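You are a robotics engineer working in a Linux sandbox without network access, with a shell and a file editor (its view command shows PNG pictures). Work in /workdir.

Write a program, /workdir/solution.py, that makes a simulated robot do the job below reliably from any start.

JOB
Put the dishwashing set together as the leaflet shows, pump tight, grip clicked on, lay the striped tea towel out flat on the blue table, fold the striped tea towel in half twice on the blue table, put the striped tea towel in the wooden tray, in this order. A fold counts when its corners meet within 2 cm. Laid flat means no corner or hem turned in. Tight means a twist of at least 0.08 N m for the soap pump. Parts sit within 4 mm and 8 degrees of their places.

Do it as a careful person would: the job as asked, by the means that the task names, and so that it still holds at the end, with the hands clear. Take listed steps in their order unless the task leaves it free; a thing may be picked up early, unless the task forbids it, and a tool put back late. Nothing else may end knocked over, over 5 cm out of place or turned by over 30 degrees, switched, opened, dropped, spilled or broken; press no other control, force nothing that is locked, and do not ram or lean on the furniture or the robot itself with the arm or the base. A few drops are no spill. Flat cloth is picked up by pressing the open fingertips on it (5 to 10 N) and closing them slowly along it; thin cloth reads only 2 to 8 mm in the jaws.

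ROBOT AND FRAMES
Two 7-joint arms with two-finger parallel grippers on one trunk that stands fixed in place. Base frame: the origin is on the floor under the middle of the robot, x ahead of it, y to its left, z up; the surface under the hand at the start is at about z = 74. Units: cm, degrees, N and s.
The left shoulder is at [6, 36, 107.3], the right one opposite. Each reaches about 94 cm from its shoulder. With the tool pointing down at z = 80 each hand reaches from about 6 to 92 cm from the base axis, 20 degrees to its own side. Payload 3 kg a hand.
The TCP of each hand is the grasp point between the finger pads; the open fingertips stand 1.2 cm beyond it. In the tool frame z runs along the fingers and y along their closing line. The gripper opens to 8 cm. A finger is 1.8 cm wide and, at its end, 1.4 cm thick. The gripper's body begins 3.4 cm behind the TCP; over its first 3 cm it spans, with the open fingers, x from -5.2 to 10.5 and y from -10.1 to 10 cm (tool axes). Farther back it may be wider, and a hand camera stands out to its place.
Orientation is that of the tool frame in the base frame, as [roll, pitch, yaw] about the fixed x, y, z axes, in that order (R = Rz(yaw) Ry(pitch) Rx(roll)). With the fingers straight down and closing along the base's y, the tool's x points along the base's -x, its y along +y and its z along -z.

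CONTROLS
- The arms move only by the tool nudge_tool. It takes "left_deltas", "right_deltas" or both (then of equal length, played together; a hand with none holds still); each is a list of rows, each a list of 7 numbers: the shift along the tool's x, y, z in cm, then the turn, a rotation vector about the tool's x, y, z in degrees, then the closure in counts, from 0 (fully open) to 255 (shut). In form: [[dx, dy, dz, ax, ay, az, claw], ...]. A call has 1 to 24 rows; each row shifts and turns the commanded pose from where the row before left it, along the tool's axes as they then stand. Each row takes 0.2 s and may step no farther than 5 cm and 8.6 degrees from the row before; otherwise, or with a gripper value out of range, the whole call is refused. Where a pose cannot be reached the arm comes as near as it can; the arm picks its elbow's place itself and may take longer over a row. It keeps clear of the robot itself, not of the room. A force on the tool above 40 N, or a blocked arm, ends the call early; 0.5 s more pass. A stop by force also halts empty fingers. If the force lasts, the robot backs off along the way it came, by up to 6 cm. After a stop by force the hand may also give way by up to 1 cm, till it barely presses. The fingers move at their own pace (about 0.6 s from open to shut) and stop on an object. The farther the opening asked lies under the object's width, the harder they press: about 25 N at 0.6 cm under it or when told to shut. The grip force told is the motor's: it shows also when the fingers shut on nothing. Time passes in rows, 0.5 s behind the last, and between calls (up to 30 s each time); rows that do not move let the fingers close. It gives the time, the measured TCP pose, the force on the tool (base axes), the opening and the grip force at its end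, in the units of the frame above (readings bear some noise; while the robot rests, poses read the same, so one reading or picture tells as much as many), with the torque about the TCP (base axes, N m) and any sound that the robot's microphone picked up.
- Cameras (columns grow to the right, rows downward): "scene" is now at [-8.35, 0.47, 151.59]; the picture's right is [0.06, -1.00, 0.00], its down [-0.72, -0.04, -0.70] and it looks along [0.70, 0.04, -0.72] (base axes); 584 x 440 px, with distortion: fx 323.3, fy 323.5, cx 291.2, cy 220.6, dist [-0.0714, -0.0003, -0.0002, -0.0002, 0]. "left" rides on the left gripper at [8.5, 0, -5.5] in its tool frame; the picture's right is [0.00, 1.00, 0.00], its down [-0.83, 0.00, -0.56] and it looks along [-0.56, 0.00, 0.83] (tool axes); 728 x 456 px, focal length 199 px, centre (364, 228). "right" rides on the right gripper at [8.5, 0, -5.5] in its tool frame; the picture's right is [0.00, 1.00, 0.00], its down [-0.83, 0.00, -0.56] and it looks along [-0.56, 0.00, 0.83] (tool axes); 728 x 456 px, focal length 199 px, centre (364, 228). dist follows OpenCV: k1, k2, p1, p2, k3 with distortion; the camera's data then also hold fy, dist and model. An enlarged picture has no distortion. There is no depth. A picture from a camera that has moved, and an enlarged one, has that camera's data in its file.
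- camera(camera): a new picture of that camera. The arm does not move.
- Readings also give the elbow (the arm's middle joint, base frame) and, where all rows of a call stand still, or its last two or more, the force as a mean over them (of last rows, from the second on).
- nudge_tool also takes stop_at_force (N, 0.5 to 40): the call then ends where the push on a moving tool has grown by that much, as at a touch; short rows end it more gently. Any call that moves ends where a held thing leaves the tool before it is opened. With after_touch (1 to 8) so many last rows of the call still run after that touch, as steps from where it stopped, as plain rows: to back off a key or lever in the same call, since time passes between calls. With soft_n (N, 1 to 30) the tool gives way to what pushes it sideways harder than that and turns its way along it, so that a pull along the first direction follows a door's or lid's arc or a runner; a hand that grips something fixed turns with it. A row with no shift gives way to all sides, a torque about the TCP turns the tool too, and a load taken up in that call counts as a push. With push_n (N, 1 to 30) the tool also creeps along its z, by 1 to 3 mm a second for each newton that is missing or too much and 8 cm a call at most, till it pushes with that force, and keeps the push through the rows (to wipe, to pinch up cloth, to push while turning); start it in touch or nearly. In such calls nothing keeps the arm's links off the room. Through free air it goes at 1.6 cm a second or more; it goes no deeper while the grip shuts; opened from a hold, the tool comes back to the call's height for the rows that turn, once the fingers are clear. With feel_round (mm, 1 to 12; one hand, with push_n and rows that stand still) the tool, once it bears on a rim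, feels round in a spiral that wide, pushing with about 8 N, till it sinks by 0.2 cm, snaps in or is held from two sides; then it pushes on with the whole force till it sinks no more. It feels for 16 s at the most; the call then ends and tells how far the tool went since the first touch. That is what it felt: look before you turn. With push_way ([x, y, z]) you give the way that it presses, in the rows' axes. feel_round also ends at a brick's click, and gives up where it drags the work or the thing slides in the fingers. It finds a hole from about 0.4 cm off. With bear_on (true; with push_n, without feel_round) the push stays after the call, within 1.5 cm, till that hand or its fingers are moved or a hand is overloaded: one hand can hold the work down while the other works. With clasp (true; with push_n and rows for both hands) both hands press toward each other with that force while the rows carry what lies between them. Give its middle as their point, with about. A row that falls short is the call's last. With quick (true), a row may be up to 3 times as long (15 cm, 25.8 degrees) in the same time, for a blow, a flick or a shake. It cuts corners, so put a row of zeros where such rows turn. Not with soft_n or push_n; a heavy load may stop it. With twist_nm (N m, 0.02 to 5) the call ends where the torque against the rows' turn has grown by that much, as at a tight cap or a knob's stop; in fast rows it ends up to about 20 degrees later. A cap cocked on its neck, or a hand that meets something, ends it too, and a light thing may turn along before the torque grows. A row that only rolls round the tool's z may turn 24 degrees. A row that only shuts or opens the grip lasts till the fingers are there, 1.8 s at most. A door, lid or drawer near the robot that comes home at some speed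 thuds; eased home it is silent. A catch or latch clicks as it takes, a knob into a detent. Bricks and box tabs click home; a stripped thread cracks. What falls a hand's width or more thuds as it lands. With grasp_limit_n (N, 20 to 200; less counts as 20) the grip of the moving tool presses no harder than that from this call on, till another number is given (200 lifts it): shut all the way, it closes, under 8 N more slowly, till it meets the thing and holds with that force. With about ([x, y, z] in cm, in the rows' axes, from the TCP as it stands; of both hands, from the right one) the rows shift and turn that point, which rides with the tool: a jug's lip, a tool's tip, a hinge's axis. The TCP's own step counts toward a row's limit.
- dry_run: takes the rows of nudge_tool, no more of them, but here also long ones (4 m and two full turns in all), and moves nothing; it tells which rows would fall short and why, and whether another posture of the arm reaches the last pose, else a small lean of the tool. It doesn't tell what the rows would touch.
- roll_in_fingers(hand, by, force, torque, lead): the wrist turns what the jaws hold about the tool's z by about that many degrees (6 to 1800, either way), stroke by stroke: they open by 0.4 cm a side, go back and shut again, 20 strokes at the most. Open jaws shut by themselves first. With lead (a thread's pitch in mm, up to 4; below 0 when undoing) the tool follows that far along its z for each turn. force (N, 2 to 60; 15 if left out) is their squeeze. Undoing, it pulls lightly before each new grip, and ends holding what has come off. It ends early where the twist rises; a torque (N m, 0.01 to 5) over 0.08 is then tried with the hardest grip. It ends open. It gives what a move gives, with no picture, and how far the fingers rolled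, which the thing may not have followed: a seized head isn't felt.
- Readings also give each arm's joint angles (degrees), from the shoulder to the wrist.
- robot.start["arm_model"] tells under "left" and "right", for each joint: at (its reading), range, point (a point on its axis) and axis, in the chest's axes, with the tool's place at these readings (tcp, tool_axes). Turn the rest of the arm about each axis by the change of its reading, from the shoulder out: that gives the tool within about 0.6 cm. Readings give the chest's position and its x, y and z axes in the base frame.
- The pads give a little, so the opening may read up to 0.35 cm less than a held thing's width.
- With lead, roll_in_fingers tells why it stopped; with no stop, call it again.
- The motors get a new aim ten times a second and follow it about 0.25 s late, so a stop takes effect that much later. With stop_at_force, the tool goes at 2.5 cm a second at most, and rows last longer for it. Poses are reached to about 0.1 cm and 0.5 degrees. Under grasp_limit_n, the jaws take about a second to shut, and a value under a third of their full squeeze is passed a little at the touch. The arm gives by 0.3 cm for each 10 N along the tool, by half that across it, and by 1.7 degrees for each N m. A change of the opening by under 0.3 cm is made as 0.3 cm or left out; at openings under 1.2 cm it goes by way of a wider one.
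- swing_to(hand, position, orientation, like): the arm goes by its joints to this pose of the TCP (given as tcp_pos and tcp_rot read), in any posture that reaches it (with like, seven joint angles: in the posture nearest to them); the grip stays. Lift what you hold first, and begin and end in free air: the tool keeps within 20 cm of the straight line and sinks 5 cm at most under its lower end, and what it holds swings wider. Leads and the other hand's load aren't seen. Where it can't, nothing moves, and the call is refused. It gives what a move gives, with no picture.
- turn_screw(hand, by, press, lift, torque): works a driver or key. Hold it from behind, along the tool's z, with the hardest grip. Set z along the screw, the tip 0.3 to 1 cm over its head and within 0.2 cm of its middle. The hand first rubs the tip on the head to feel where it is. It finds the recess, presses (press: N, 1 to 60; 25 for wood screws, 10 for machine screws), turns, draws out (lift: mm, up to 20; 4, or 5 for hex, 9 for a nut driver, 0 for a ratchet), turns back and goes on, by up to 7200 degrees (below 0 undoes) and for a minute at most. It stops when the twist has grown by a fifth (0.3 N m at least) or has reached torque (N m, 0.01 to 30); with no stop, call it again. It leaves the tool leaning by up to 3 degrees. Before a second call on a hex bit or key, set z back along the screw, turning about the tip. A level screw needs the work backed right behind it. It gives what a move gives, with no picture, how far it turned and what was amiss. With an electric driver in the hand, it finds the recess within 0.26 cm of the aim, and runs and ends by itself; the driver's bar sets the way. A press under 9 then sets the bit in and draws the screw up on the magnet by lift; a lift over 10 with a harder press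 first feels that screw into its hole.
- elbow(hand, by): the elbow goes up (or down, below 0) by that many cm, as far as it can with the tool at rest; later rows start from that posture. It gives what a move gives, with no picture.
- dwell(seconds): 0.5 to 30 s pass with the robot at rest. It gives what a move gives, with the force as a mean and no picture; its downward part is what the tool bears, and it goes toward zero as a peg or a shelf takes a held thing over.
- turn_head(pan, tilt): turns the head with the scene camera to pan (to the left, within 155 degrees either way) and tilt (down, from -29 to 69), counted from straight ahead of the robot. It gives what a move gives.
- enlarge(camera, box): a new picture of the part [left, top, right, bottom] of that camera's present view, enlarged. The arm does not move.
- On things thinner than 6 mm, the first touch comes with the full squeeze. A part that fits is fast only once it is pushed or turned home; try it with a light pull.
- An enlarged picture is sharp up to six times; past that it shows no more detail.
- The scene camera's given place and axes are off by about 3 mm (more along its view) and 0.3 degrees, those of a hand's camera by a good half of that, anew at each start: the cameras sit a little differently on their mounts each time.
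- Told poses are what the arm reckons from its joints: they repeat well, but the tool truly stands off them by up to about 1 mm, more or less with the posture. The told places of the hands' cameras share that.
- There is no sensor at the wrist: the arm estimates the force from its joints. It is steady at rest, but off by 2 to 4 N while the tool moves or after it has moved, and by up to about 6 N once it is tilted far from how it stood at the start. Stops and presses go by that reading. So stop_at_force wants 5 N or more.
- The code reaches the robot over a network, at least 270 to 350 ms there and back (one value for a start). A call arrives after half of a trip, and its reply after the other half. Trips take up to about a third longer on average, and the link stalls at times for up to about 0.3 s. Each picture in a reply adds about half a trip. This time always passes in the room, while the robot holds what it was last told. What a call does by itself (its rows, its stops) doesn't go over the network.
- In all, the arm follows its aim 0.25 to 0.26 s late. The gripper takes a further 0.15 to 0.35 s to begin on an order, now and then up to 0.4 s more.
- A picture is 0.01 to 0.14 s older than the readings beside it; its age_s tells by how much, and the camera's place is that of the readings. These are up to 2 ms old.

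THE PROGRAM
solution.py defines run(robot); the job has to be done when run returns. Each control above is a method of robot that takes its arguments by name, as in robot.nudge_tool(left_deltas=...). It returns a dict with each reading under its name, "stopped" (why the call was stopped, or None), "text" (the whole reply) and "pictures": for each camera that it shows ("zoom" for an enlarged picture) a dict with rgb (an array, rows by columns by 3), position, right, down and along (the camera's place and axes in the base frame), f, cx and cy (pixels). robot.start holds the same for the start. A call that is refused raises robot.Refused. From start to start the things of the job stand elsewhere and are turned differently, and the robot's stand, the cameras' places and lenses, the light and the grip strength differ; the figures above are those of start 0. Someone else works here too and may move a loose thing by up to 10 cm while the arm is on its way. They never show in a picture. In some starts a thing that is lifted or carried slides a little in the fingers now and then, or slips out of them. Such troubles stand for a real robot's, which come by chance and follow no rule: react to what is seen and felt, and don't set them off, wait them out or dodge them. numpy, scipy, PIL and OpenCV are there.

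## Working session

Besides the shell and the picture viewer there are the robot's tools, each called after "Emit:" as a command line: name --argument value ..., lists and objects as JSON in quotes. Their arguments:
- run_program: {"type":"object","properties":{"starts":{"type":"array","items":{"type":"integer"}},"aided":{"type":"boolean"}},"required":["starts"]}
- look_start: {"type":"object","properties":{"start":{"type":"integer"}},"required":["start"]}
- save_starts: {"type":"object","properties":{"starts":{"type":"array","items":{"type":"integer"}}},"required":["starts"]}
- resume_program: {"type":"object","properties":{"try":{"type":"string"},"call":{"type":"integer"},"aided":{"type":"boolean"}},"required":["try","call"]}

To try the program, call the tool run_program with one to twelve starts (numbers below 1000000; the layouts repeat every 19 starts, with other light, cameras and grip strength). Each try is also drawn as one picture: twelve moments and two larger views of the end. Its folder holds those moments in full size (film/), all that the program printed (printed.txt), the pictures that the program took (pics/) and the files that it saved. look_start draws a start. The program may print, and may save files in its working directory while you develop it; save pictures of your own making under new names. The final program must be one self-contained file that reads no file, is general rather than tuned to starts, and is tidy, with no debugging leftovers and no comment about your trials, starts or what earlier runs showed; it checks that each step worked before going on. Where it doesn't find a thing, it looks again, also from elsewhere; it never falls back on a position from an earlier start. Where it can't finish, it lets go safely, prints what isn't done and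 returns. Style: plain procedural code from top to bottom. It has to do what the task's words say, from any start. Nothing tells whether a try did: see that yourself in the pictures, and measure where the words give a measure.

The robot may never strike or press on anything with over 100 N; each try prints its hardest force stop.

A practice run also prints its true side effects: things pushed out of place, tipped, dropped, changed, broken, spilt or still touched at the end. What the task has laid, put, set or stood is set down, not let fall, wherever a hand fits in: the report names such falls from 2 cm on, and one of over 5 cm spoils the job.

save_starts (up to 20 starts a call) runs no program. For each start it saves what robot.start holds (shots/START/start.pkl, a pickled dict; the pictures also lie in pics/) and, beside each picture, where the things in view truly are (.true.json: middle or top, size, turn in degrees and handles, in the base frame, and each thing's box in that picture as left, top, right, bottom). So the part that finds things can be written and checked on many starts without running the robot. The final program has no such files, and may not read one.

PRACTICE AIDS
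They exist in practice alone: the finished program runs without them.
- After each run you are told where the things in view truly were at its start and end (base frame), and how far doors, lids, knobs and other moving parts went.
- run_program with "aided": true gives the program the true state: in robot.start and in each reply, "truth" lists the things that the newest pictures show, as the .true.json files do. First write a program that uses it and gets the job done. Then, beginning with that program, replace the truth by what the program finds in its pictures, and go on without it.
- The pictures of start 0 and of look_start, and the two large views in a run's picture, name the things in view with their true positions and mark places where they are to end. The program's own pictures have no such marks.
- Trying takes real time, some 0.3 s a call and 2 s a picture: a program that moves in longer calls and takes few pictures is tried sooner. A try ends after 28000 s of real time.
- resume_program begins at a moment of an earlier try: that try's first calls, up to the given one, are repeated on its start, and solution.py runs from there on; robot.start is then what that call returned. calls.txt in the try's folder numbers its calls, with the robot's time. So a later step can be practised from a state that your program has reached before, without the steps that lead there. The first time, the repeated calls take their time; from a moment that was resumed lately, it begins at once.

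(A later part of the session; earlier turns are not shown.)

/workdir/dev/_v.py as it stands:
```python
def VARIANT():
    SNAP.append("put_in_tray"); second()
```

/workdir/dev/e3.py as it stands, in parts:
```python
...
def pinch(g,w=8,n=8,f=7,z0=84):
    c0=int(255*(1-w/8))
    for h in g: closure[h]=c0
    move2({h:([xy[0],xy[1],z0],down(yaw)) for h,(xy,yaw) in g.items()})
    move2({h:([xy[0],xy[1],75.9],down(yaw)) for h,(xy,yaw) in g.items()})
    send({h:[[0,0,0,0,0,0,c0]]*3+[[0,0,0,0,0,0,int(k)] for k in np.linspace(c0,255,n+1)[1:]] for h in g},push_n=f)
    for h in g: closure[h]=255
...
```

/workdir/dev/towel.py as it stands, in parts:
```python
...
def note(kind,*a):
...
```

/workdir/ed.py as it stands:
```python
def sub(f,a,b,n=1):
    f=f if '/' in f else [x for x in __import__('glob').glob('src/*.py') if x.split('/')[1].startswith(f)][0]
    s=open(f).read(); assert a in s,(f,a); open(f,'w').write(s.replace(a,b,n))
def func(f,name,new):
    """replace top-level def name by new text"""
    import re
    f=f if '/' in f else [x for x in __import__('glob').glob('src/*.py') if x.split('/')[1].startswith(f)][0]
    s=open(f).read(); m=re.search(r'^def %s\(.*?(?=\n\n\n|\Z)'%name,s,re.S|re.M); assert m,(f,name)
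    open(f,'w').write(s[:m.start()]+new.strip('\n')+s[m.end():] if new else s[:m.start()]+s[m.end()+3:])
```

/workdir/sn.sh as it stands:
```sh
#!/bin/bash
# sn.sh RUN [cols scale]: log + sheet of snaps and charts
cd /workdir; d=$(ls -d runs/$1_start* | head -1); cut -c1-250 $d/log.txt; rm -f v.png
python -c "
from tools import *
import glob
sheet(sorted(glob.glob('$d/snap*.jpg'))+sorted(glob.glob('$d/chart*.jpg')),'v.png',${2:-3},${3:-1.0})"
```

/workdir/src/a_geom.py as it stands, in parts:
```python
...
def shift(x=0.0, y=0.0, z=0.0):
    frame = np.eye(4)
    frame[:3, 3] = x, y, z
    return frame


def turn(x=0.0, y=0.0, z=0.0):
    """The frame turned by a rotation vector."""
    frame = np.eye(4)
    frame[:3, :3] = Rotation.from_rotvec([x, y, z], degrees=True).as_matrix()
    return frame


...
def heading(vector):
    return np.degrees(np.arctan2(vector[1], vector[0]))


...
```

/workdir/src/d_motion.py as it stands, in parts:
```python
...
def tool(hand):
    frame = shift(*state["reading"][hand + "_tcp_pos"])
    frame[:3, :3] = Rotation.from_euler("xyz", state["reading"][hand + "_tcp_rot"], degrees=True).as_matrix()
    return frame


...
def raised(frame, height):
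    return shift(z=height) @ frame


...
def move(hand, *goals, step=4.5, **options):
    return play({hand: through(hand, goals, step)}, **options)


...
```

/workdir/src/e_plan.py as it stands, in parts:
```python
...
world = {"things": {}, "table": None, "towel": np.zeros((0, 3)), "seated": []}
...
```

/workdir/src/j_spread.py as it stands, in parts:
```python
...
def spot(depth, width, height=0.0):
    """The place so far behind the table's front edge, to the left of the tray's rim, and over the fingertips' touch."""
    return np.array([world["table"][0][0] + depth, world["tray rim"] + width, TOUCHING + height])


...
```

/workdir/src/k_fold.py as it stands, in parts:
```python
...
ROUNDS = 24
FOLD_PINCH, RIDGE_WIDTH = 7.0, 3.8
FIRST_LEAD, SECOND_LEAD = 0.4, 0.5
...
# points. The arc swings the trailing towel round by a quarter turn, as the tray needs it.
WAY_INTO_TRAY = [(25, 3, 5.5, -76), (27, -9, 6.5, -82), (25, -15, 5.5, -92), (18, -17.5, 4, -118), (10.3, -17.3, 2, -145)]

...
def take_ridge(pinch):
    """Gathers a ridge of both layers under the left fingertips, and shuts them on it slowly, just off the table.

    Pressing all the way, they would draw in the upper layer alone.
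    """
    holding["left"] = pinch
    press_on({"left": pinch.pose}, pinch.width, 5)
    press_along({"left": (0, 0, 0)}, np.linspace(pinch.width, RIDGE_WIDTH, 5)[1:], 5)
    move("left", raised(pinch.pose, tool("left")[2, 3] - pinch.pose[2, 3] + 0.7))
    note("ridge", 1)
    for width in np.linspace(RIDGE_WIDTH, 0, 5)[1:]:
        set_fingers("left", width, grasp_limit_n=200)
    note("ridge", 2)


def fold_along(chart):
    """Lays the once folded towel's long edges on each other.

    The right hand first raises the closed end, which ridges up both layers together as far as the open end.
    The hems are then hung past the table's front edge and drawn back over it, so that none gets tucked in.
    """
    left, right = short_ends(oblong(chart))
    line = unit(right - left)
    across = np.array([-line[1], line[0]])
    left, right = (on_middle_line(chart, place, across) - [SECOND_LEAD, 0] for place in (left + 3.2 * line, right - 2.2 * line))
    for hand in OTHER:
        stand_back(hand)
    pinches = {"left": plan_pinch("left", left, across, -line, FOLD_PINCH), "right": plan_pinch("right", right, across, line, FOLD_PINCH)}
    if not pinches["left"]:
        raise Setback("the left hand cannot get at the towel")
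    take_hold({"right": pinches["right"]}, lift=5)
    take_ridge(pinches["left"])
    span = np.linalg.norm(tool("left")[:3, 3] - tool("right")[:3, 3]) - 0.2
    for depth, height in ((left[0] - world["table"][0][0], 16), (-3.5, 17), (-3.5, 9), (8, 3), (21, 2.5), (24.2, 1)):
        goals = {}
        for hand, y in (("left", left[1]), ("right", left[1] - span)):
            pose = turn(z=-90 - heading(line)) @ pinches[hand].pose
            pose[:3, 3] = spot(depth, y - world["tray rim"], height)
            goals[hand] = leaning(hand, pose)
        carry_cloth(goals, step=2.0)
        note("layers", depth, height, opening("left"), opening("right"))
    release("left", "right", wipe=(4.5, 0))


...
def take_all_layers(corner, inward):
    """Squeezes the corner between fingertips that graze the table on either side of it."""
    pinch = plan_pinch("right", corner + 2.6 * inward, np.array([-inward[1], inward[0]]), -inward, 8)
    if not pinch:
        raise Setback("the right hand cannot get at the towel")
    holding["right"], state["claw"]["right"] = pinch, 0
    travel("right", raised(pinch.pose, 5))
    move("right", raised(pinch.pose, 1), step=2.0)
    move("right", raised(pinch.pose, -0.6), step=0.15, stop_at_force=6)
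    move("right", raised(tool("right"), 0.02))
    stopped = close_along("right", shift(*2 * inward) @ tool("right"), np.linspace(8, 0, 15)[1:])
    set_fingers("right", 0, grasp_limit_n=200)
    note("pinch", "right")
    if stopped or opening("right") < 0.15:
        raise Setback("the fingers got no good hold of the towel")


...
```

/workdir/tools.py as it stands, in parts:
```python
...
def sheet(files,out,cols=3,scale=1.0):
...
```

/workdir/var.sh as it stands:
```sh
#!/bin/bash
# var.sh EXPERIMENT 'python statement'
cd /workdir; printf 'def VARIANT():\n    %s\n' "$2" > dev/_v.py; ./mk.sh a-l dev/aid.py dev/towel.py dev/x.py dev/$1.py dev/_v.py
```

```bash
cd /workdir; python - <<'E'
from ed import *
sub('k','FOLD_PINCH, RIDGE_WIDTH = 7.0, 3.8','FOLD_PINCH, RIDGE_WIDTH = 7.0, 2.7')
sub('k','[(25, 3, 5.5, -76), (27, -9, 6.5, -82), (25, -15, 5.5, -92), (18, -17.5, 4, -118), (10.3, -17.3, 2, -145)]','[(34, 12, 2.5, -55), (31, 3, 3.5, -80), (24.5, -12, 4, -103), (18, -15.5, 3.5, -120), (10.3, -17.3, 2, -143)]')
sub('k','''np.linspace(pinch.width, RIDGE_WIDTH, 5)[1:], 5)
    move("left", raised(pinch.pose, tool("left")[2, 3] - pinch.pose[2, 3] + 0.7))
    note("ridge", 1)
    for width in np.linspace(RIDGE_WIDTH, 0, 5)[1:]:''','''np.linspace(pinch.width, RIDGE_WIDTH, 6)[1:], 5)
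    move("left", raised(pinch.pose, tool("left")[2, 3] - pinch.pose[2, 3] + 0.45))
    note("ridge", 1)
    for width in np.linspace(RIDGE_WIDTH, 0, 4)[1:]:''')
sub('k','''    for depth, height in ((left[0] - world["table"][0][0], 16), (-3.5, 17), (-3.5, 9), (8, 3), (21, 2.5), (24.2, 1)):
        goals = {}
        for hand, y in (("left", left[1]), ("right", left[1] - span)):
            pose = turn(z=-90 - heading(line)) @ pinches[hand].pose
            pose[:3, 3] = spot(depth, y - world["tray rim"], height)
''','''    stops = [(depth, 26, height) for depth, height in ((-3.5, 17), (-3.5, 9), (8, 3), (21, 2.5), (24.2, 1))]
    for depth, width, height in [(*right - spot(0, 0)[:2], 16), *stops]:
        goals = {}
        for hand, beside in (("left", span), ("right", 0)):
            pose = turn(z=-90 - heading(line)) @ pinches[hand].pose
            pose[:3, 3] = spot(depth, width + beside, height)
''')
sub('k','corner + 2.6 * inward','corner + 2.1 * inward')
sub('k','shift(*2 * inward) @ tool','shift(*1.4 * inward) @ tool')
E
./var.sh e23 'SNAP.append("put_in_tray"); second()'
```

```text
2316 solution.py
```

Emit:
resume_program --try "028_start18" --call 413 --aided true

```text
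start 18: the program ran to its end; ended at 999 s after 65 calls; force stops 0; side effects: st grid on the floor; st pad1 on the floor; st pad2 on the floor; st bottle on the floor; st pump on the floor; st soap on the floor; picture: runs/056_start18/film.png
truly, at the start (base frame, cm): stoneware organizer middle [71.6, 26.5, 75.5], turned -102.0 degrees; drain insert middle [58.0, 20.5, 76.3], turned -15.0 degrees; scouring pad middle [64.9, 45.8, 76.5], turned -130.0 degrees; scouring pad middle [47.2, 13.4, 76.5], turned -122.0 degrees; amber soap bottle middle [70.8, -2.8, 79.1], turned 87.0 degrees; brush cup middle [47.3, -3.6, 75.4], turned 3.0 degrees; dish soap cake middle [54.3, 8.9, 74.6], turned -20.0 degrees; pot brush head middle [47.1, 21.9, 76.3], turned -96.0 degrees; soap pump middle [51.2, 6.6, 76.2], turned 33.0 degrees; pot brush grip middle [61.5, -1.3, 75.8], turned 40.0 degrees; striped tea towel middle [68.0, -15.7, 76.7], its own corners [[69.4, -14.0, 74.3], [78.9, -8.5, 76.7], [66.7, -10.9, 79.8], [62.1, -27.8, 74.1]], 16% lying open; blue table top [69.9, -5.0, 74.0], turned -90.0 degrees; tray top [60.0, -42.0, 74.5], turned -90.0 degrees; pump stand middle [57.5, 34.0, 78.2], turned -90.0 degrees; wooden tray middle [60.0, -42.0, 75.1], turned -90.0 degrees
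truly, at the end (base frame, cm): stoneware organizer middle [68.9, 40.0, 75.5], turned -82.0 degrees; drain insert middle [37.2, 67.5, 2.8], turned 31.0 degrees; scouring pad middle [42.8, 79.5, 1.7], turned 155.0 degrees; scouring pad middle [41.8, 75.5, 2.9], turned 154.0 degrees; amber soap bottle middle [55.7, 70.5, 2.9], turned 90.0 degrees; brush cup middle [-231.0, -580.0, -5998.7], turned -24.0 degrees; dish soap cake middle [30.0, 69.8, 2.1], turned -24.0 degrees; pot brush head middle [38.6, 71.0, 2.8], turned 133.0 degrees; soap pump middle [37.5, 75.3, 2.8], turned -93.0 degrees; pot brush grip middle [36.0, 79.4, 2.3], turned -146.0 degrees; striped tea towel middle [58.8, -40.4, 75.0], its own corners [[67.4, -31.0, 77.0], [67.7, -31.3, 76.4], [69.2, -32.1, 74.6], [68.3, -32.6, 76.0]], 26% lying open; blue table top [69.9, -5.0, 74.0], turned -90.0 degrees; tray top [60.0, -42.0, 74.5], turned -90.0 degrees; wooden tray middle [60.0, -42.0, 75.1], turned -90.0 degrees
```

```bash
cd /workdir; ./sn.sh 056 4 0.8
```

```text
 862.3 table ((39.9, 99.9), (-65.0, 55.0)) leaflet None [41.2 -1.7 74.1] [72.7 -2.1 75.0] [72.5 -1.3 75.1] [41.5 -1.3 74.2] open 0.52 top 75.3 D 31.52
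 869.1 chart #0 area 0.53 [41.2 -1.7 74.1] [72.7 -2.1 75.0] [72.5 -1.3 75.1] [41.5 -1.3 74.2] open 0.52 top 75.3 D 31.52
 869.1 middle [57.30 -4.20] 0.16
 869.1 middle [57.30 -22.20] 0.17
 874.7 take right [57.0 -22.2 75.3 90.0 -0.0 -0.0] -0.0 7.0
 883.8 pressed r z75.43 F9.3
 888.6 pinch 0.36 [41.3 -3.2 74.1] [72.5 -3.2 75.0] [72.4 -2.5 75.2] [41.6 -2.8 74.2] open 0.48 top 76.3 D 31.21
 900.6 pressed l z75.58 F4.9
 906.3 ridge 1 2.72 0.36 z76.01 [43.5 -3.2 74.1] [70.1 -3.5 75.0] [69.8 -2.8 74.9] [44.1 -2.7 74.2] open 0.41 top 80.5 D 26.62
 911.4 ridge 2 0.67 0.36 z76.30 [43.5 -3.2 74.1] [69.6 -3.4 75.1] [69.1 -2.3 74.9] [44.8 -2.5 74.2] open 0.41 top 80.5 D 26.12
 914.6 layers 17.069570923806864 16 0.42 0.36 [55.1 -2.5 75.4] [57.1 -2.6 76.3] [58.3 -1.0 77.7] [54.3 -1.6 78.2] open 0.07 top 92.6 D 4.22
 918.3 layers -3.5 17 0.42 0.36 [34.2 14.8 77.0] [36.1 14.8 77.9] [37.5 16.4 79.3] [32.7 15.2 79.9] open 0.08 top 94.1 D 4.98
 920.3 layers -3.5 9 0.42 0.36 [34.6 15.0 68.8] [36.6 14.9 69.7] [38.1 16.4 71.1] [33.4 15.6 71.6] open 0.08 top 85.9 D 4.79
 922.6 layers 8 3 0.42 0.36 [36.2 15.6 71.4] [38.4 15.2 71.6] [39.0 16.5 72.5] [37.6 16.5 73.4] open 0.19 top 79.9 D 3.14
 924.9 layers 21 2.5 0.42 0.36 [47.6 15.5 74.7] [48.8 15.5 74.1] [50.5 16.4 74.1] [49.9 16.5 74.8] open 0.22 top 79.5 D 3.10
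 926.2 layers 24.2 1 0.42 0.39 [50.2 15.5 74.9] [51.4 15.5 74.1] [53.0 16.4 74.1] [52.6 16.4 74.9] open 0.24 top 77.9 D 3.05
 932.9 released ('left', 'right') {'wipe': (4.5, 0)} [50.1 15.4 74.9] [51.3 15.5 74.1] [52.9 16.4 74.1] [52.5 16.4 75.0] open 0.28 top 76.7 D 3.08
 941.5 chart #1 area 0.27 [50.1 15.4 74.9] [51.3 15.5 74.1] [52.9 16.4 74.1] [52.5 16.4 75.0] open 0.28 top 76.7 D 3.08
 941.5 folded [23.0 17.7] [22.7 22.9 22.4 22.6 22.8 22.6 22.5 22.7 22.7 22.6 23.0 22.0] [17.9 17.6 17.2 17.0 16.8 16.9 16.7 16.6 16.6 16.4 16.4 16.3]
 941.5 True
 965.3 pinch 0.31 [50.2 15.4 74.9] [51.3 15.4 74.1] [52.9 16.3 74.1] [52.6 16.2 74.9] open 0.25 top 77.5 D 2.96
 966.6   at [64.1 -4.6 77.8] [50.3 15.3 74.8] [51.4 15.3 74.1] [53.0 16.2 74.1] [52.7 16.1 74.9] open 0.25 top 79.6 D 2.93 q [0 50 31]
 970.5   at [74.0 -18.9 77.7] [59.2 0.2 74.9] [60.3 0.3 74.1] [61.8 1.3 74.1] [61.6 1.1 74.9] open 0.24 top 79.6 D 2.93 q [-10 55 30]
 973.5   at [71.0 -28.1 78.8] [64.7 -5.1 74.8] [65.7 -5.5 74.1] [67.5 -5.1 74.1] [67.2 -5.2 74.9] open 0.24 top 80.7 D 2.89 q [-17 46 26]
 978.0   at [64.5 -43.0 79.2] [68.2 -18.8 74.9] [68.9 -19.4 74.1] [70.8 -19.8 74.1] [70.2 -20.0 74.9] open 0.24 top 81.0 D 2.90 q [-29 36 21]
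 980.6   at [58.0 -46.5 78.8] [67.3 -24.7 74.1] [67.8 -25.2 74.1] [69.5 -25.8 74.1] [69.0 -26.3 75.2] open 0.24 top 80.6 D 2.58 q [-31 29 18]
 983.4   at [50.3 -48.2 77.3] [67.4 -31.0 77.1] [67.6 -31.3 76.4] [69.2 -32.1 74.6] [68.3 -32.6 76.1] open 0.24 top 79.1 D 3.27 q [-29 23 10]
 992.2 released ('right',) {} [67.4 -31.0 77.0] [67.7 -31.3 76.4] [69.2 -32.1 74.6] [68.3 -32.6 76.0] open 0.26 top 77.4 D 3.20
 995.1 find tray 0.30 e[0.02 0.03 0.00]
 998.2 chart #2 area 0.26 [67.4 -31.0 77.0] [67.7 -31.3 76.4] [69.2 -32.1 74.6] [68.3 -32.6 76.0] open 0.26 top 77.4 D 3.20
 998.2 folded [23.4 17.9] [21.9 21.7 21.9 22.2 22.1 22.1 22.6 22.7 22.9 23.2 21.5 14.5] [17.3 17.3 16.7 16.9 16.9 16.5 16.1 15.8 15.7 15.3 14.9 14.7]
 998.2 True 1.0 0.8366336633663366
 998.2 DONE [{'name': 'striped tea towel', 'centre': [58.8, -40.4, 75.0], 'corners': [[48.7, -49.5, 75.6], [70.3, -47.8, 74.7], [69.2, -32.1, 74.6], [46.1, -36.1, 75.2]], 'top_z': 77.4, 'own_corners': [[67.4, -31.0, 77.0], [67.7, -31.3, 76.4], [69.2,
 998.2 [{'name': 'wooden tray', 'centre': [60.0, -42.0, 75.1], 'size': [22.0, 29.0, 2.2], 'yaw': -90.0, 'tilt': 0, 'foot_top_z': [74.0, 76.2]}]
```

View /workdir/v.png

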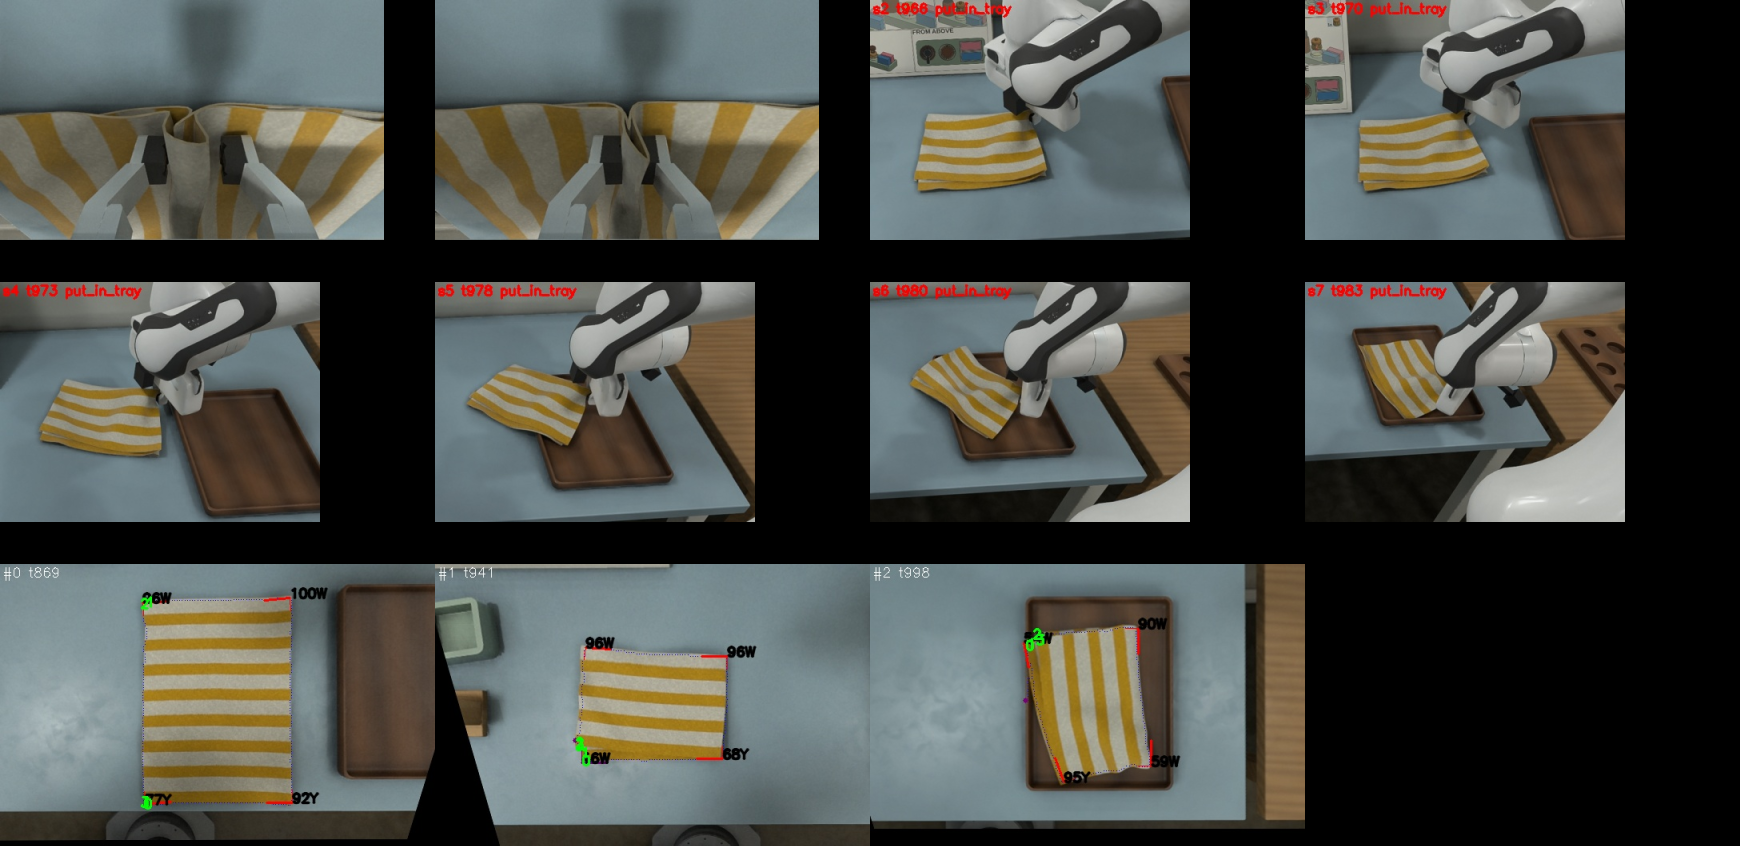

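```bash
cd /workdir
for r in 049 050 051 052 054 055 056; do ls runs/${r}_start18/ | tr '\n' ' '; echo; ls runs/${r}_start18/pics | grep -v json | tr '\n' ' '; echo; done; grep -n "def tent" -A22 dev/e22.py | tail -60
```

```text
calls.txt chart00.jpg chart01.jpg film film.png log.txt pics printed.txt snap901.jpg snap902.jpg snap903.jpg snap950.jpg solution.py 
465_scene.png 466_left.png 467_right.png 469_zoom.png 479_zoom.png 483_zoom.png 485_zoom.png 487_zoom.png 499_zoom.png 
calls.txt chart00.jpg chart01.jpg chart02.jpg film film.png log.txt pics printed.txt snap901.jpg snap902.jpg snap903.jpg snap950.jpg snap960.jpg snap961.jpg snap963.jpg snap964.jpg snap965.jpg snap967.jpg solution.py 
465_scene.png 466_left.png 467_right.png 469_zoom.png 479_zoom.png 483_zoom.png 485_zoom.png 487_zoom.png 499_zoom.png 507_zoom.png 510_zoom.png 513_zoom.png 515_zoom.png 517_zoom.png 520_zoom.png 525_zoom.png 
calls.txt chart01.jpg film film.png log.txt pics printed.txt snap900.jpg snap901.jpg snap902.jpg snap903.jpg snap904.jpg snap905.jpg snap950.jpg snap951.jpg solution.py 
465_scene.png 466_left.png 467_right.png 469_zoom.png 481_zoom.png 483_zoom.png 486_zoom.png 488_zoom.png 490_zoom.png 492_zoom.png 494_zoom.png 495_zoom.png 507_zoom.png 
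calls.txt chart00.jpg chart01.jpg film film.png log.txt pics printed.txt snap901.jpg snap902.jpg snap903.jpg snap950.jpg snap951.jpg solution.py 
465_scene.png 466_left.png 467_right.png 469_zoom.png 482_zoom.png 485_zoom.png 487_zoom.png 489_zoom.png 490_zoom.png 502_zoom.png 
calls.txt chart00.jpg chart01.jpg chart02.jpg film film.png log.txt pics printed.txt snap000.jpg snap001.jpg solution.py 
465_scene.png 466_left.png 467_right.png 469_zoom.png 484_zoom.png 489_zoom.png 502_zoom.png 524_zoom.png 526_zoom.png 
calls.txt chart00.jpg chart01.jpg chart02.jpg film film.png log.txt pics printed.txt snap000.jpg snap001.jpg snap002.jpg snap003.jpg snap004.jpg snap005.jpg snap006.jpg snap007.jpg solution.py 
465_scene.png 466_left.png 467_right.png 469_zoom.png 485_zoom.png 490_zoom.png 503_zoom.png 514_zoom.png 516_zoom.png 518_zoom.png 520_zoom.png 522_zoom.png 524_zoom.png 531_zoom.png 533_zoom.png 
calls.txt chart00.jpg chart01.jpg chart02.jpg film film.png log.txt pics printed.txt snap000.jpg snap001.jpg snap002.jpg snap003.jpg snap004.jpg snap005.jpg snap006.jpg snap007.jpg solution.py 
465_scene.png 466_left.png 467_right.png 469_zoom.png 483_zoom.png 488_zoom.png 501_zoom.png 512_zoom.png 514_zoom.png 516_zoom.png 518_zoom.png 520_zoom.png 522_zoom.png 529_zoom.png 531_zoom.png 
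90-        side_shot(10*n,[*o.mean(0),77],18); peek(10*n+1,left)
91-    v=(vertex((0,1))+vertex((2,3)))/2; goal=shift(0,min(v[1],left[1])-left[1],0)@L.pose
92-    move('left',raised(goal,8)); pic(40); move('left',raised(goal,0.25+hover),step=1.0); pic(41); say('down',fmt(goal[:2,3],1),draws(c0,line),state['reading']['left_contact_force'])
93-    glide({'left':tool('left')},np.linspace(wide,2,5)[1:]); say('half',opening('left'),draws(c0,line)); pic(42)
94-    glide({'left':tool('left')},[1,0]); say('shut',opening('left'),draws(c0,line)); pic(43)
95-    Q={h:tool(h) for h in OTHER}; span=np.linalg.norm(Q['left'][:3,3]-Q['right'][:3,3]); say('span',span)
96-    Q['right']=shift(0,Q['left'][1,3]-span-Q['right'][1,3]+0.2,0)@Q['right']
97-    return land(Q,dy=spot(0,8)[1]-right[1])
98:def tent2(w=7,lift=6,inset=3.0,wide=5,force=5,n=8):
99-    o=oblong(see_towel()[0]); say('oblong',fmt(o,1)); c0=own()
100-    for h in OTHER: stand_back(h)
101-    left,right=short_ends(o); line=unit(right-left); across=np.array([-line[1],line[0]])
102-    R=plan_pinch('right',right-2.2*line,across,line,w); L=plan_pinch('left',left+(inset+0.3+0.12*lift)*line,across,-line,wide)
103-    holding.update(left=L,right=R); press_on({'right':R.pose},w,8)
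104-    press_along({'right':(0,0,0)},np.linspace(w,0,9)[1:],8); say('crease',opening('right'),draws(c0,line))
105-    state['claw']['left']=claw_for(wide); travel('left',raised(L.pose,8))
106-    move('right',raised(R.pose,lift),step=1.0); say('lift',draws(c0,line)); move('left',raised(L.pose,3.5)); pic(1)
107-    move('left',raised(L.pose,0.2),step=0.5,stop_at_force=6); press_along({'left':(0,0,0)},[wide]*4,force); st('down','left'); say(draws(c0,line)); pic(2)
108-    rows=[[0.1*(-1)**k,0,0,0,0,0,claw_for(x)] for k,x in enumerate(np.linspace(wide,0,n+1)[1:])]+[[0,0,0,0,0,0,255]]; state['claw']['left']=255
109-    command('nudge_tool',left_deltas=rows,push_n=force,grasp_limit_n=200); say('shut',opening('left'),draws(c0,line)); pic(3)
110-    Q={h:tool(h) for h in OTHER}; span=np.linalg.norm(Q['left'][:3,3]-Q['right'][:3,3]); say('span',span)
111-    Q['right']=shift(0,Q['left'][1,3]-span-Q['right'][1,3]+0.2,0)@Q['right']
112-    return land(Q,dy=spot(0,8)[1]-right[1])
113-def close_up(n,h='left',r=5):
114-    v=look(h,apply(tool(h),[1.5,0,0.3]),r); cv2.imwrite('snap9%02d.jpg'%n,cv2.resize(v['rgb'][:,:,::-1],(480,300),interpolation=cv2.INTER_AREA))
115:def tent3(w=7,lift=5,inset=2.3,wide=7,force=5,stops=(4,2.6,1.8,1.2,0),shots=True,landing=True):
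116-    o=oblong(see_towel()[0]); say('oblong',fmt(o,1)); c0=own()
117-    for h in OTHER: stand_back(h)
118-    left,right=short_ends(o); line=unit(right-left); across=np.array([-line[1],line[0]])
119-    R=plan_pinch('right',right-2.2*line,across,line,w); L=plan_pinch('left',left+(inset+0.3+0.12*lift)*line,across,-line,wide)
120-    holding.update(left=L,right=R); press_on({'right':R.pose},w,8)
121-    press_along({'right':(0,0,0)},np.linspace(w,0,9)[1:],8); say('crease',opening('right'),draws(c0,line))
122-    state['claw']['left']=claw_for(wide); travel('left',raised(L.pose,8))
123-    move('right',raised(R.pose,lift),step=1.0); say('lift',draws(c0,line)); move('left',raised(L.pose,2.5))
124-    move('left',raised(L.pose,0.2),step=0.5,stop_at_force=6); press_along({'left':(0,0,0)},[wide]*4,force); st('down','left'); say(draws(c0,line)); close_up(0,r=7)
125-    for n,(a,b) in enumerate(zip((wide,*stops),stops)):
126-        rows=[[0,0,0,0,0,0,claw_for(x)] for x in np.linspace(a,b,max(int((a-b)/0.9),1)+1)[1:]]; state['claw']['left']=claw_for(b)
127-        command('nudge_tool',left_deltas=rows,push_n=force,grasp_limit_n=200); say('w',opening('left'),fmt(tool('left')[:3,3]),draws(c0,line))
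128-        if shots: close_up(1+n)
129-    Q={h:tool(h) for h in OTHER}; span=np.linalg.norm(Q['left'][:3,3]-Q['right'][:3,3]); say('span',span)
130-    Q['right']=shift(0,Q['left'][1,3]-span-Q['right'][1,3]+0.2,0)@Q['right']
131-    return land(Q,dy=spot(0,8)[1]-right[1])
132:def tent4(w=7,lift=5,inset=2.3,wide=7,force=5,stop=3.8,hover=0.6,shots=True):
133-    o=oblong(see_towel()[0]); say('oblong',fmt(o,1)); c0=own()
134-    for h in OTHER: stand_back(h)
135-    left,right=short_ends(o); line=unit(right-left); across=np.array([-line[1],line[0]])
136-    R=plan_pinch('right',right-2.2*line,across,line,w); L=plan_pinch('left',left+(inset+0.3+0.12*lift)*line,across,-line,wide)
137-    holding.update(left=L,right=R); press_on({'right':R.pose},w,8)
138-    press_along({'right':(0,0,0)},np.linspace(w,0,9)[1:],8); say('crease',opening('right'),draws(c0,line))
139-    state['claw']['left']=claw_for(wide); travel('left',raised(L.pose,8))
140-    move('right',raised(R.pose,lift),step=1.0); say('lift',draws(c0,line)); move('left',raised(L.pose,2.5))
141-    move('left',raised(L.pose,0.2),step=0.5,stop_at_force=6); press_along({'left':(0,0,0)},[wide]*4,force); st('down','left'); say(draws(c0,line))
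142-    press_along({'left':(0,0,0)},np.linspace(wide,stop,5)[1:],force); say('w',opening('left'),fmt(tool('left')[:3,3]),draws(c0,line))
143-    if shots: close_up(1)
144-    up=raised(level(L.pose,'left'),0.15+hover); glide({'left':up},[stop]*2); say('up',fmt(tool('left')[:3,3]),draws(c0,line))
145-    if shots: close_up(2)
146-    glide({'left':up},np.linspace(stop,0,5)[1:]); say('shut',opening('left'),draws(c0,line)); close_up(3)
147-    Q={h:tool(h) for h in OTHER}; span=np.linalg.norm(Q['left'][:3,3]-Q['right'][:3,3]); say('span',span)
148-    Q['right']=shift(0,Q['left'][1,3]-span-Q['right'][1,3]+0.2,0)@Q['right']
149-    return land(Q,dy=spot(0,8)[1]-right[1])
```

```bash
cd /workdir; rm -f v.png; python -c "
from tools import *
R=lambda r,n:f'runs/{r}_start18/snap{n}.jpg'
F=[R('051',n) for n in (900,901,902,903,904,905)]+[R('052',901),R('052',903),R('054','000'),R('054','001'),R('055','000'),R('055','001'),R('056','000'),R('056','001'),R('049',902),R('049',903)]
ims=[cv2.imread(f)[40:260,60:420].copy() for f in F]
for i,f in zip(ims,F): cv2.putText(i,f[5:8]+' '+f[-7:-4],(3,16),0,.6,(0,0,255),2)
sheet(ims,'v.png',4,1.25)"; grep -E "^ *[0-9.]+ (w|shut|lift|released|crease|up) " runs/051_start18/log.txt runs/052_start18/log.txt runs/049_start18/log.txt | cut -c1-220
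```

```text
runs/051_start18/log.txt: 889.5 crease 0.36 draw B near 0.2 far 0.1  T near 0.1 far 0.1  dy [-1.6 -1.1 -1.2 -1.6]
runs/051_start18/log.txt: 897.4 lift draw B near 0.6 far 0.4  T near 0.6 far 0.4  dy [-2.3 -2.1 -2.2 -2.3]
runs/051_start18/log.txt: 905.8 w 3.98 [57.38 -4.01 75.56] draw B near 2.1 far 1.8  T near 2.2 far 1.9  dy [-1.6 -1.6 -1.6 -1.6]
runs/051_start18/log.txt: 908.4 w 2.63 [57.36 -4.02 75.56] draw B near 2.8 far 2.5  T near 3.1 far 2.6  dy [-1.2 -1.2 -1.3 -1.2]
runs/051_start18/log.txt: 910.4 w 1.65 [57.39 -4.03 75.57] draw B near 2.9 far 2.7  T near 3.4 far 2.9  dy [-1.2 -1.3 -1.1 -1.1]
runs/051_start18/log.txt: 912.9 w 1.2 [57.39 -4.03 75.57] draw B near 2.5 far 2.6  T near 3.6 far 3.3  dy [-1.4 -1.6 -1.0 -1.1]
runs/051_start18/log.txt: 919.4 w 0.45 [57.38 -4.01 75.57] draw B near 2.7 far 2.7  T near 3.9 far 3.6  dy [-1.3 -1.5 -0.8 -0.9]
runs/051_start18/log.txt: 941.8 released ('left', 'right') {'wipe': array([4.5, 0. ])} [50.2 -0.5 74.6] [50.7 -0.6 74.1] [53.6 0.8 74.1] [52.5 0.4 74.7] open 0.28 top 77.2
runs/052_start18/log.txt: 892.2 crease 0.42 draw B near 0.2 far 0.1  T near 0.1 far 0.1  dy [-1.5 -1.1 -1.2 -1.4]
runs/052_start18/log.txt: 899.6 lift draw B near 0.8 far 0.5  T near 0.7 far 0.5  dy [-2.5 -2.0 -2.1 -2.4]
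runs/052_start18/log.txt: 908.0 w 3.78 [57.39 -3.91 75.54] draw B near 2.3 far 2.2  T near 2.4 far 2.3  dy [-1.7 -1.3 -1.4 -1.6]
runs/052_start18/log.txt: 909.8 up [57.35 -4.01 76.23] draw B near 2.3 far 2.2  T near 2.4 far 2.3  dy [-1.7 -1.3 -1.4 -1.6]
runs/052_start18/log.txt: 918.2 shut 0.45 draw B near 4.4 far 3.8  T near 4.3 far 3.9  dy [-0.4 -0.4 -0.5 -0.6]
runs/052_start18/log.txt: 941.0 released ('left', 'right') {'wipe': array([4.5, 0. ])} [54.9 1.4 74.4] [56.7 1.3 74.2] [56.8 1.2 74.1] [55.1 1.5 74.5] open 0.26 top 76.1
runs/049_start18/log.txt: 894.5 crease 0.73 draw B near 0.2 far 0.1  T near 0.1 far 0.1  dy [-1.6 -1.0 -1.1 -1.5]
runs/049_start18/log.txt: 901.9 lift draw B near 0.8 far 0.6  T near 0.7 far 0.6  dy [-2.8 -2.5 -2.6 -2.8]
runs/049_start18/log.txt: 911.8 shut 0.5 draw B near 4.0 far 1.7  T near 4.6 far 1.7  dy [-1.7 -2.1 -2.1 -1.7]
runs/049_start18/log.txt: 934.5 released ('left', 'right') {'wipe': array([4.5, 0. ])} [51.0 -0.9 74.5] [51.3 -1.3 74.1] [51.9 -0.7 74.1] [53.3 -0.5 74.8] open 0.25 top 76.1
```

View /workdir/v.png

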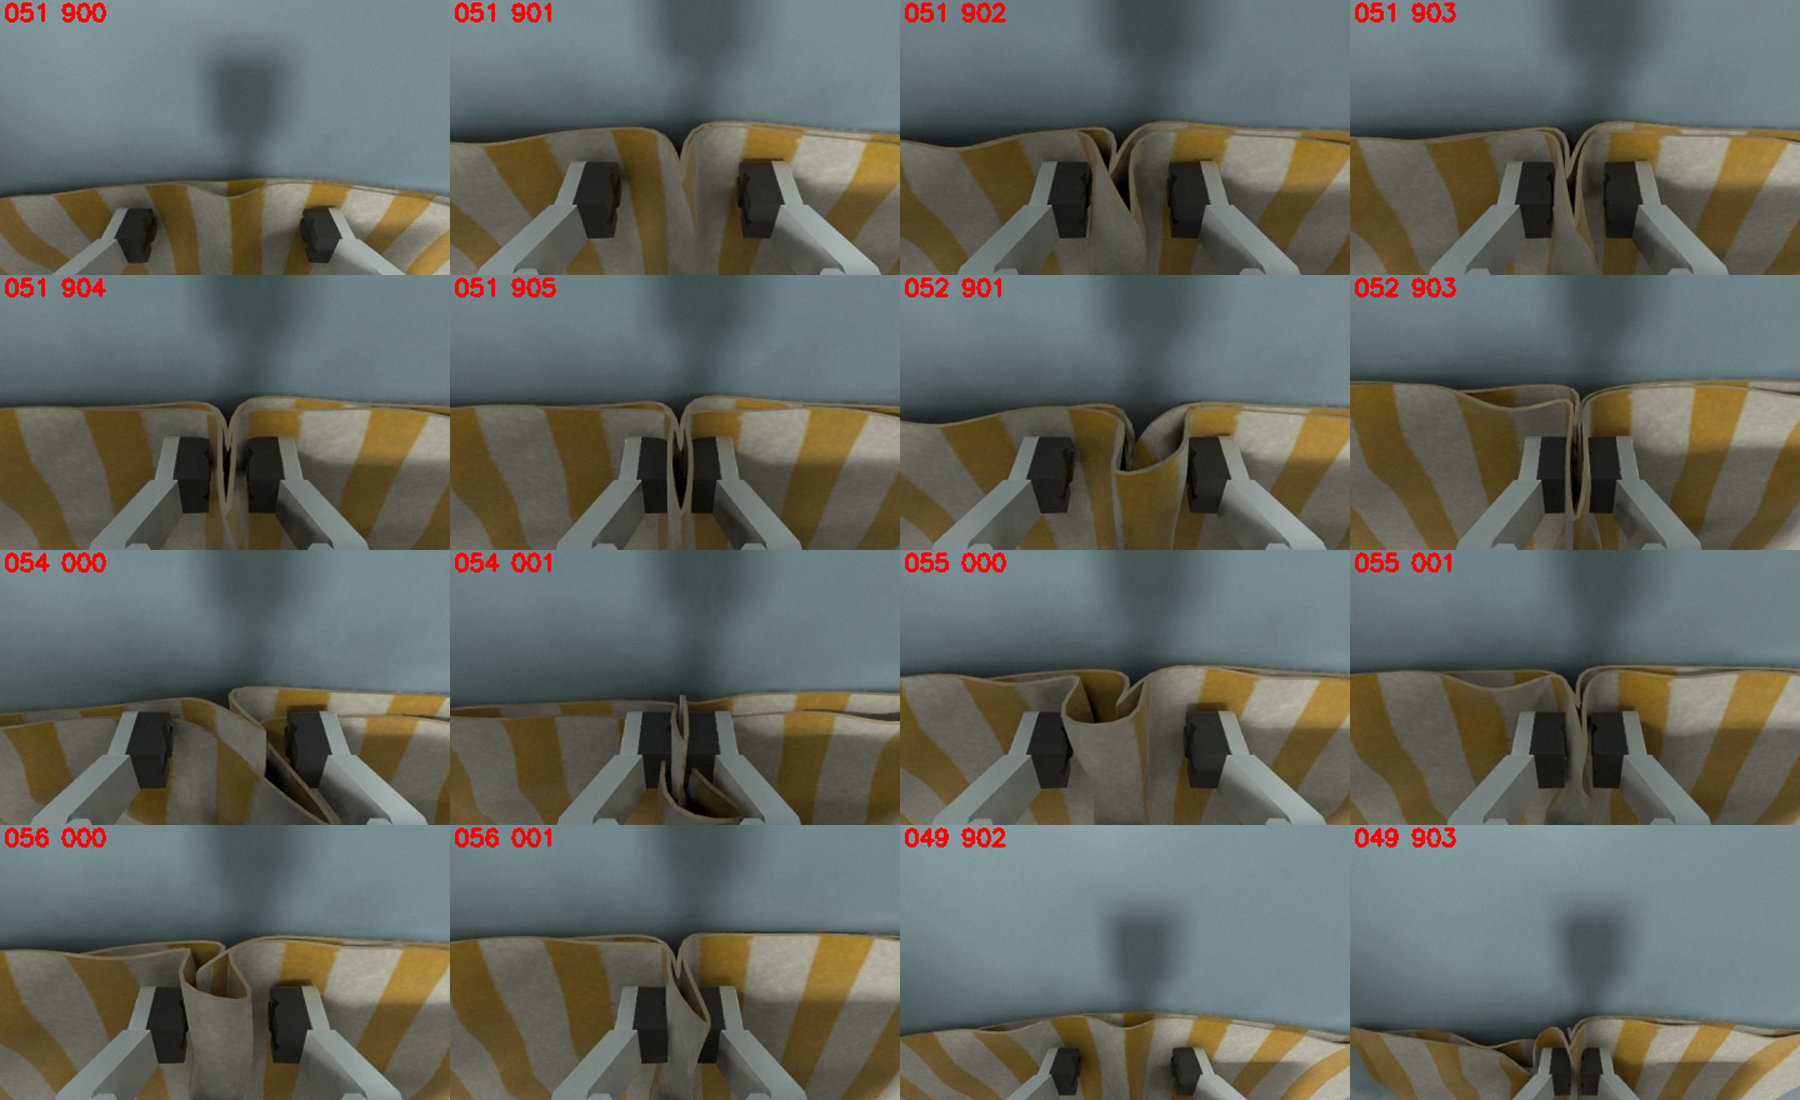

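```bash
cd /workdir
sed -n '1,200p' runs/056_start18/calls.txt | awk 'NR>0' | tail -66 | head -24 | cut -c1-160
```

```text
135 395.3 s nudge_tool
136 396.8 s nudge_tool
137 398.3 s nudge_tool
138 401.0 s nudge_tool
139 405.2 s nudge_tool
140 405.6 s enlarge
141 410.4 s nudge_tool
142 414.4 s nudge_tool
143 416.0 s nudge_tool
144 417.7 s nudge_tool
145 420.6 s nudge_tool
146 422.1 s nudge_tool
147 424.5 s nudge_tool
148 427.4 s nudge_tool
149 428.7 s nudge_tool
150 431.6 s nudge_tool
151 434.9 s nudge_tool
152 438.8 s nudge_tool
153 439.1 s enlarge
154 442.6 s nudge_tool
155 444.2 s nudge_tool
156 445.9 s nudge_tool
157 448.8 s nudge_tool
158 450.3 s nudge_tool
```

```bash
cd /workdir; sed -n '412,440p' runs/056_start18/calls.txt | cut -c1-160
```

```text
412 859.2 s nudge_tool
413 862.3 s swing_to
414 862.6 s camera
415 863.2 s camera
416 863.8 s camera
417 869.1 s nudge_tool
418 869.4 s enlarge
419 874.7 s nudge_tool
420 879.0 s nudge_tool
421 880.5 s nudge_tool
422 882.1 s nudge_tool
423 883.8 s nudge_tool
424 888.6 s nudge_tool
425 890.5 s nudge_tool
426 895.9 s nudge_tool
427 897.3 s nudge_tool
428 898.9 s nudge_tool
429 900.6 s nudge_tool
430 905.2 s nudge_tool
431 906.3 s nudge_tool
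432 906.6 s enlarge
433 908.1 s nudge_tool
434 909.6 s nudge_tool
435 911.4 s nudge_tool
436 911.8 s enlarge
437 914.6 s nudge_tool
438 918.3 s nudge_tool
439 920.3 s nudge_tool
440 922.6 s nudge_tool
```

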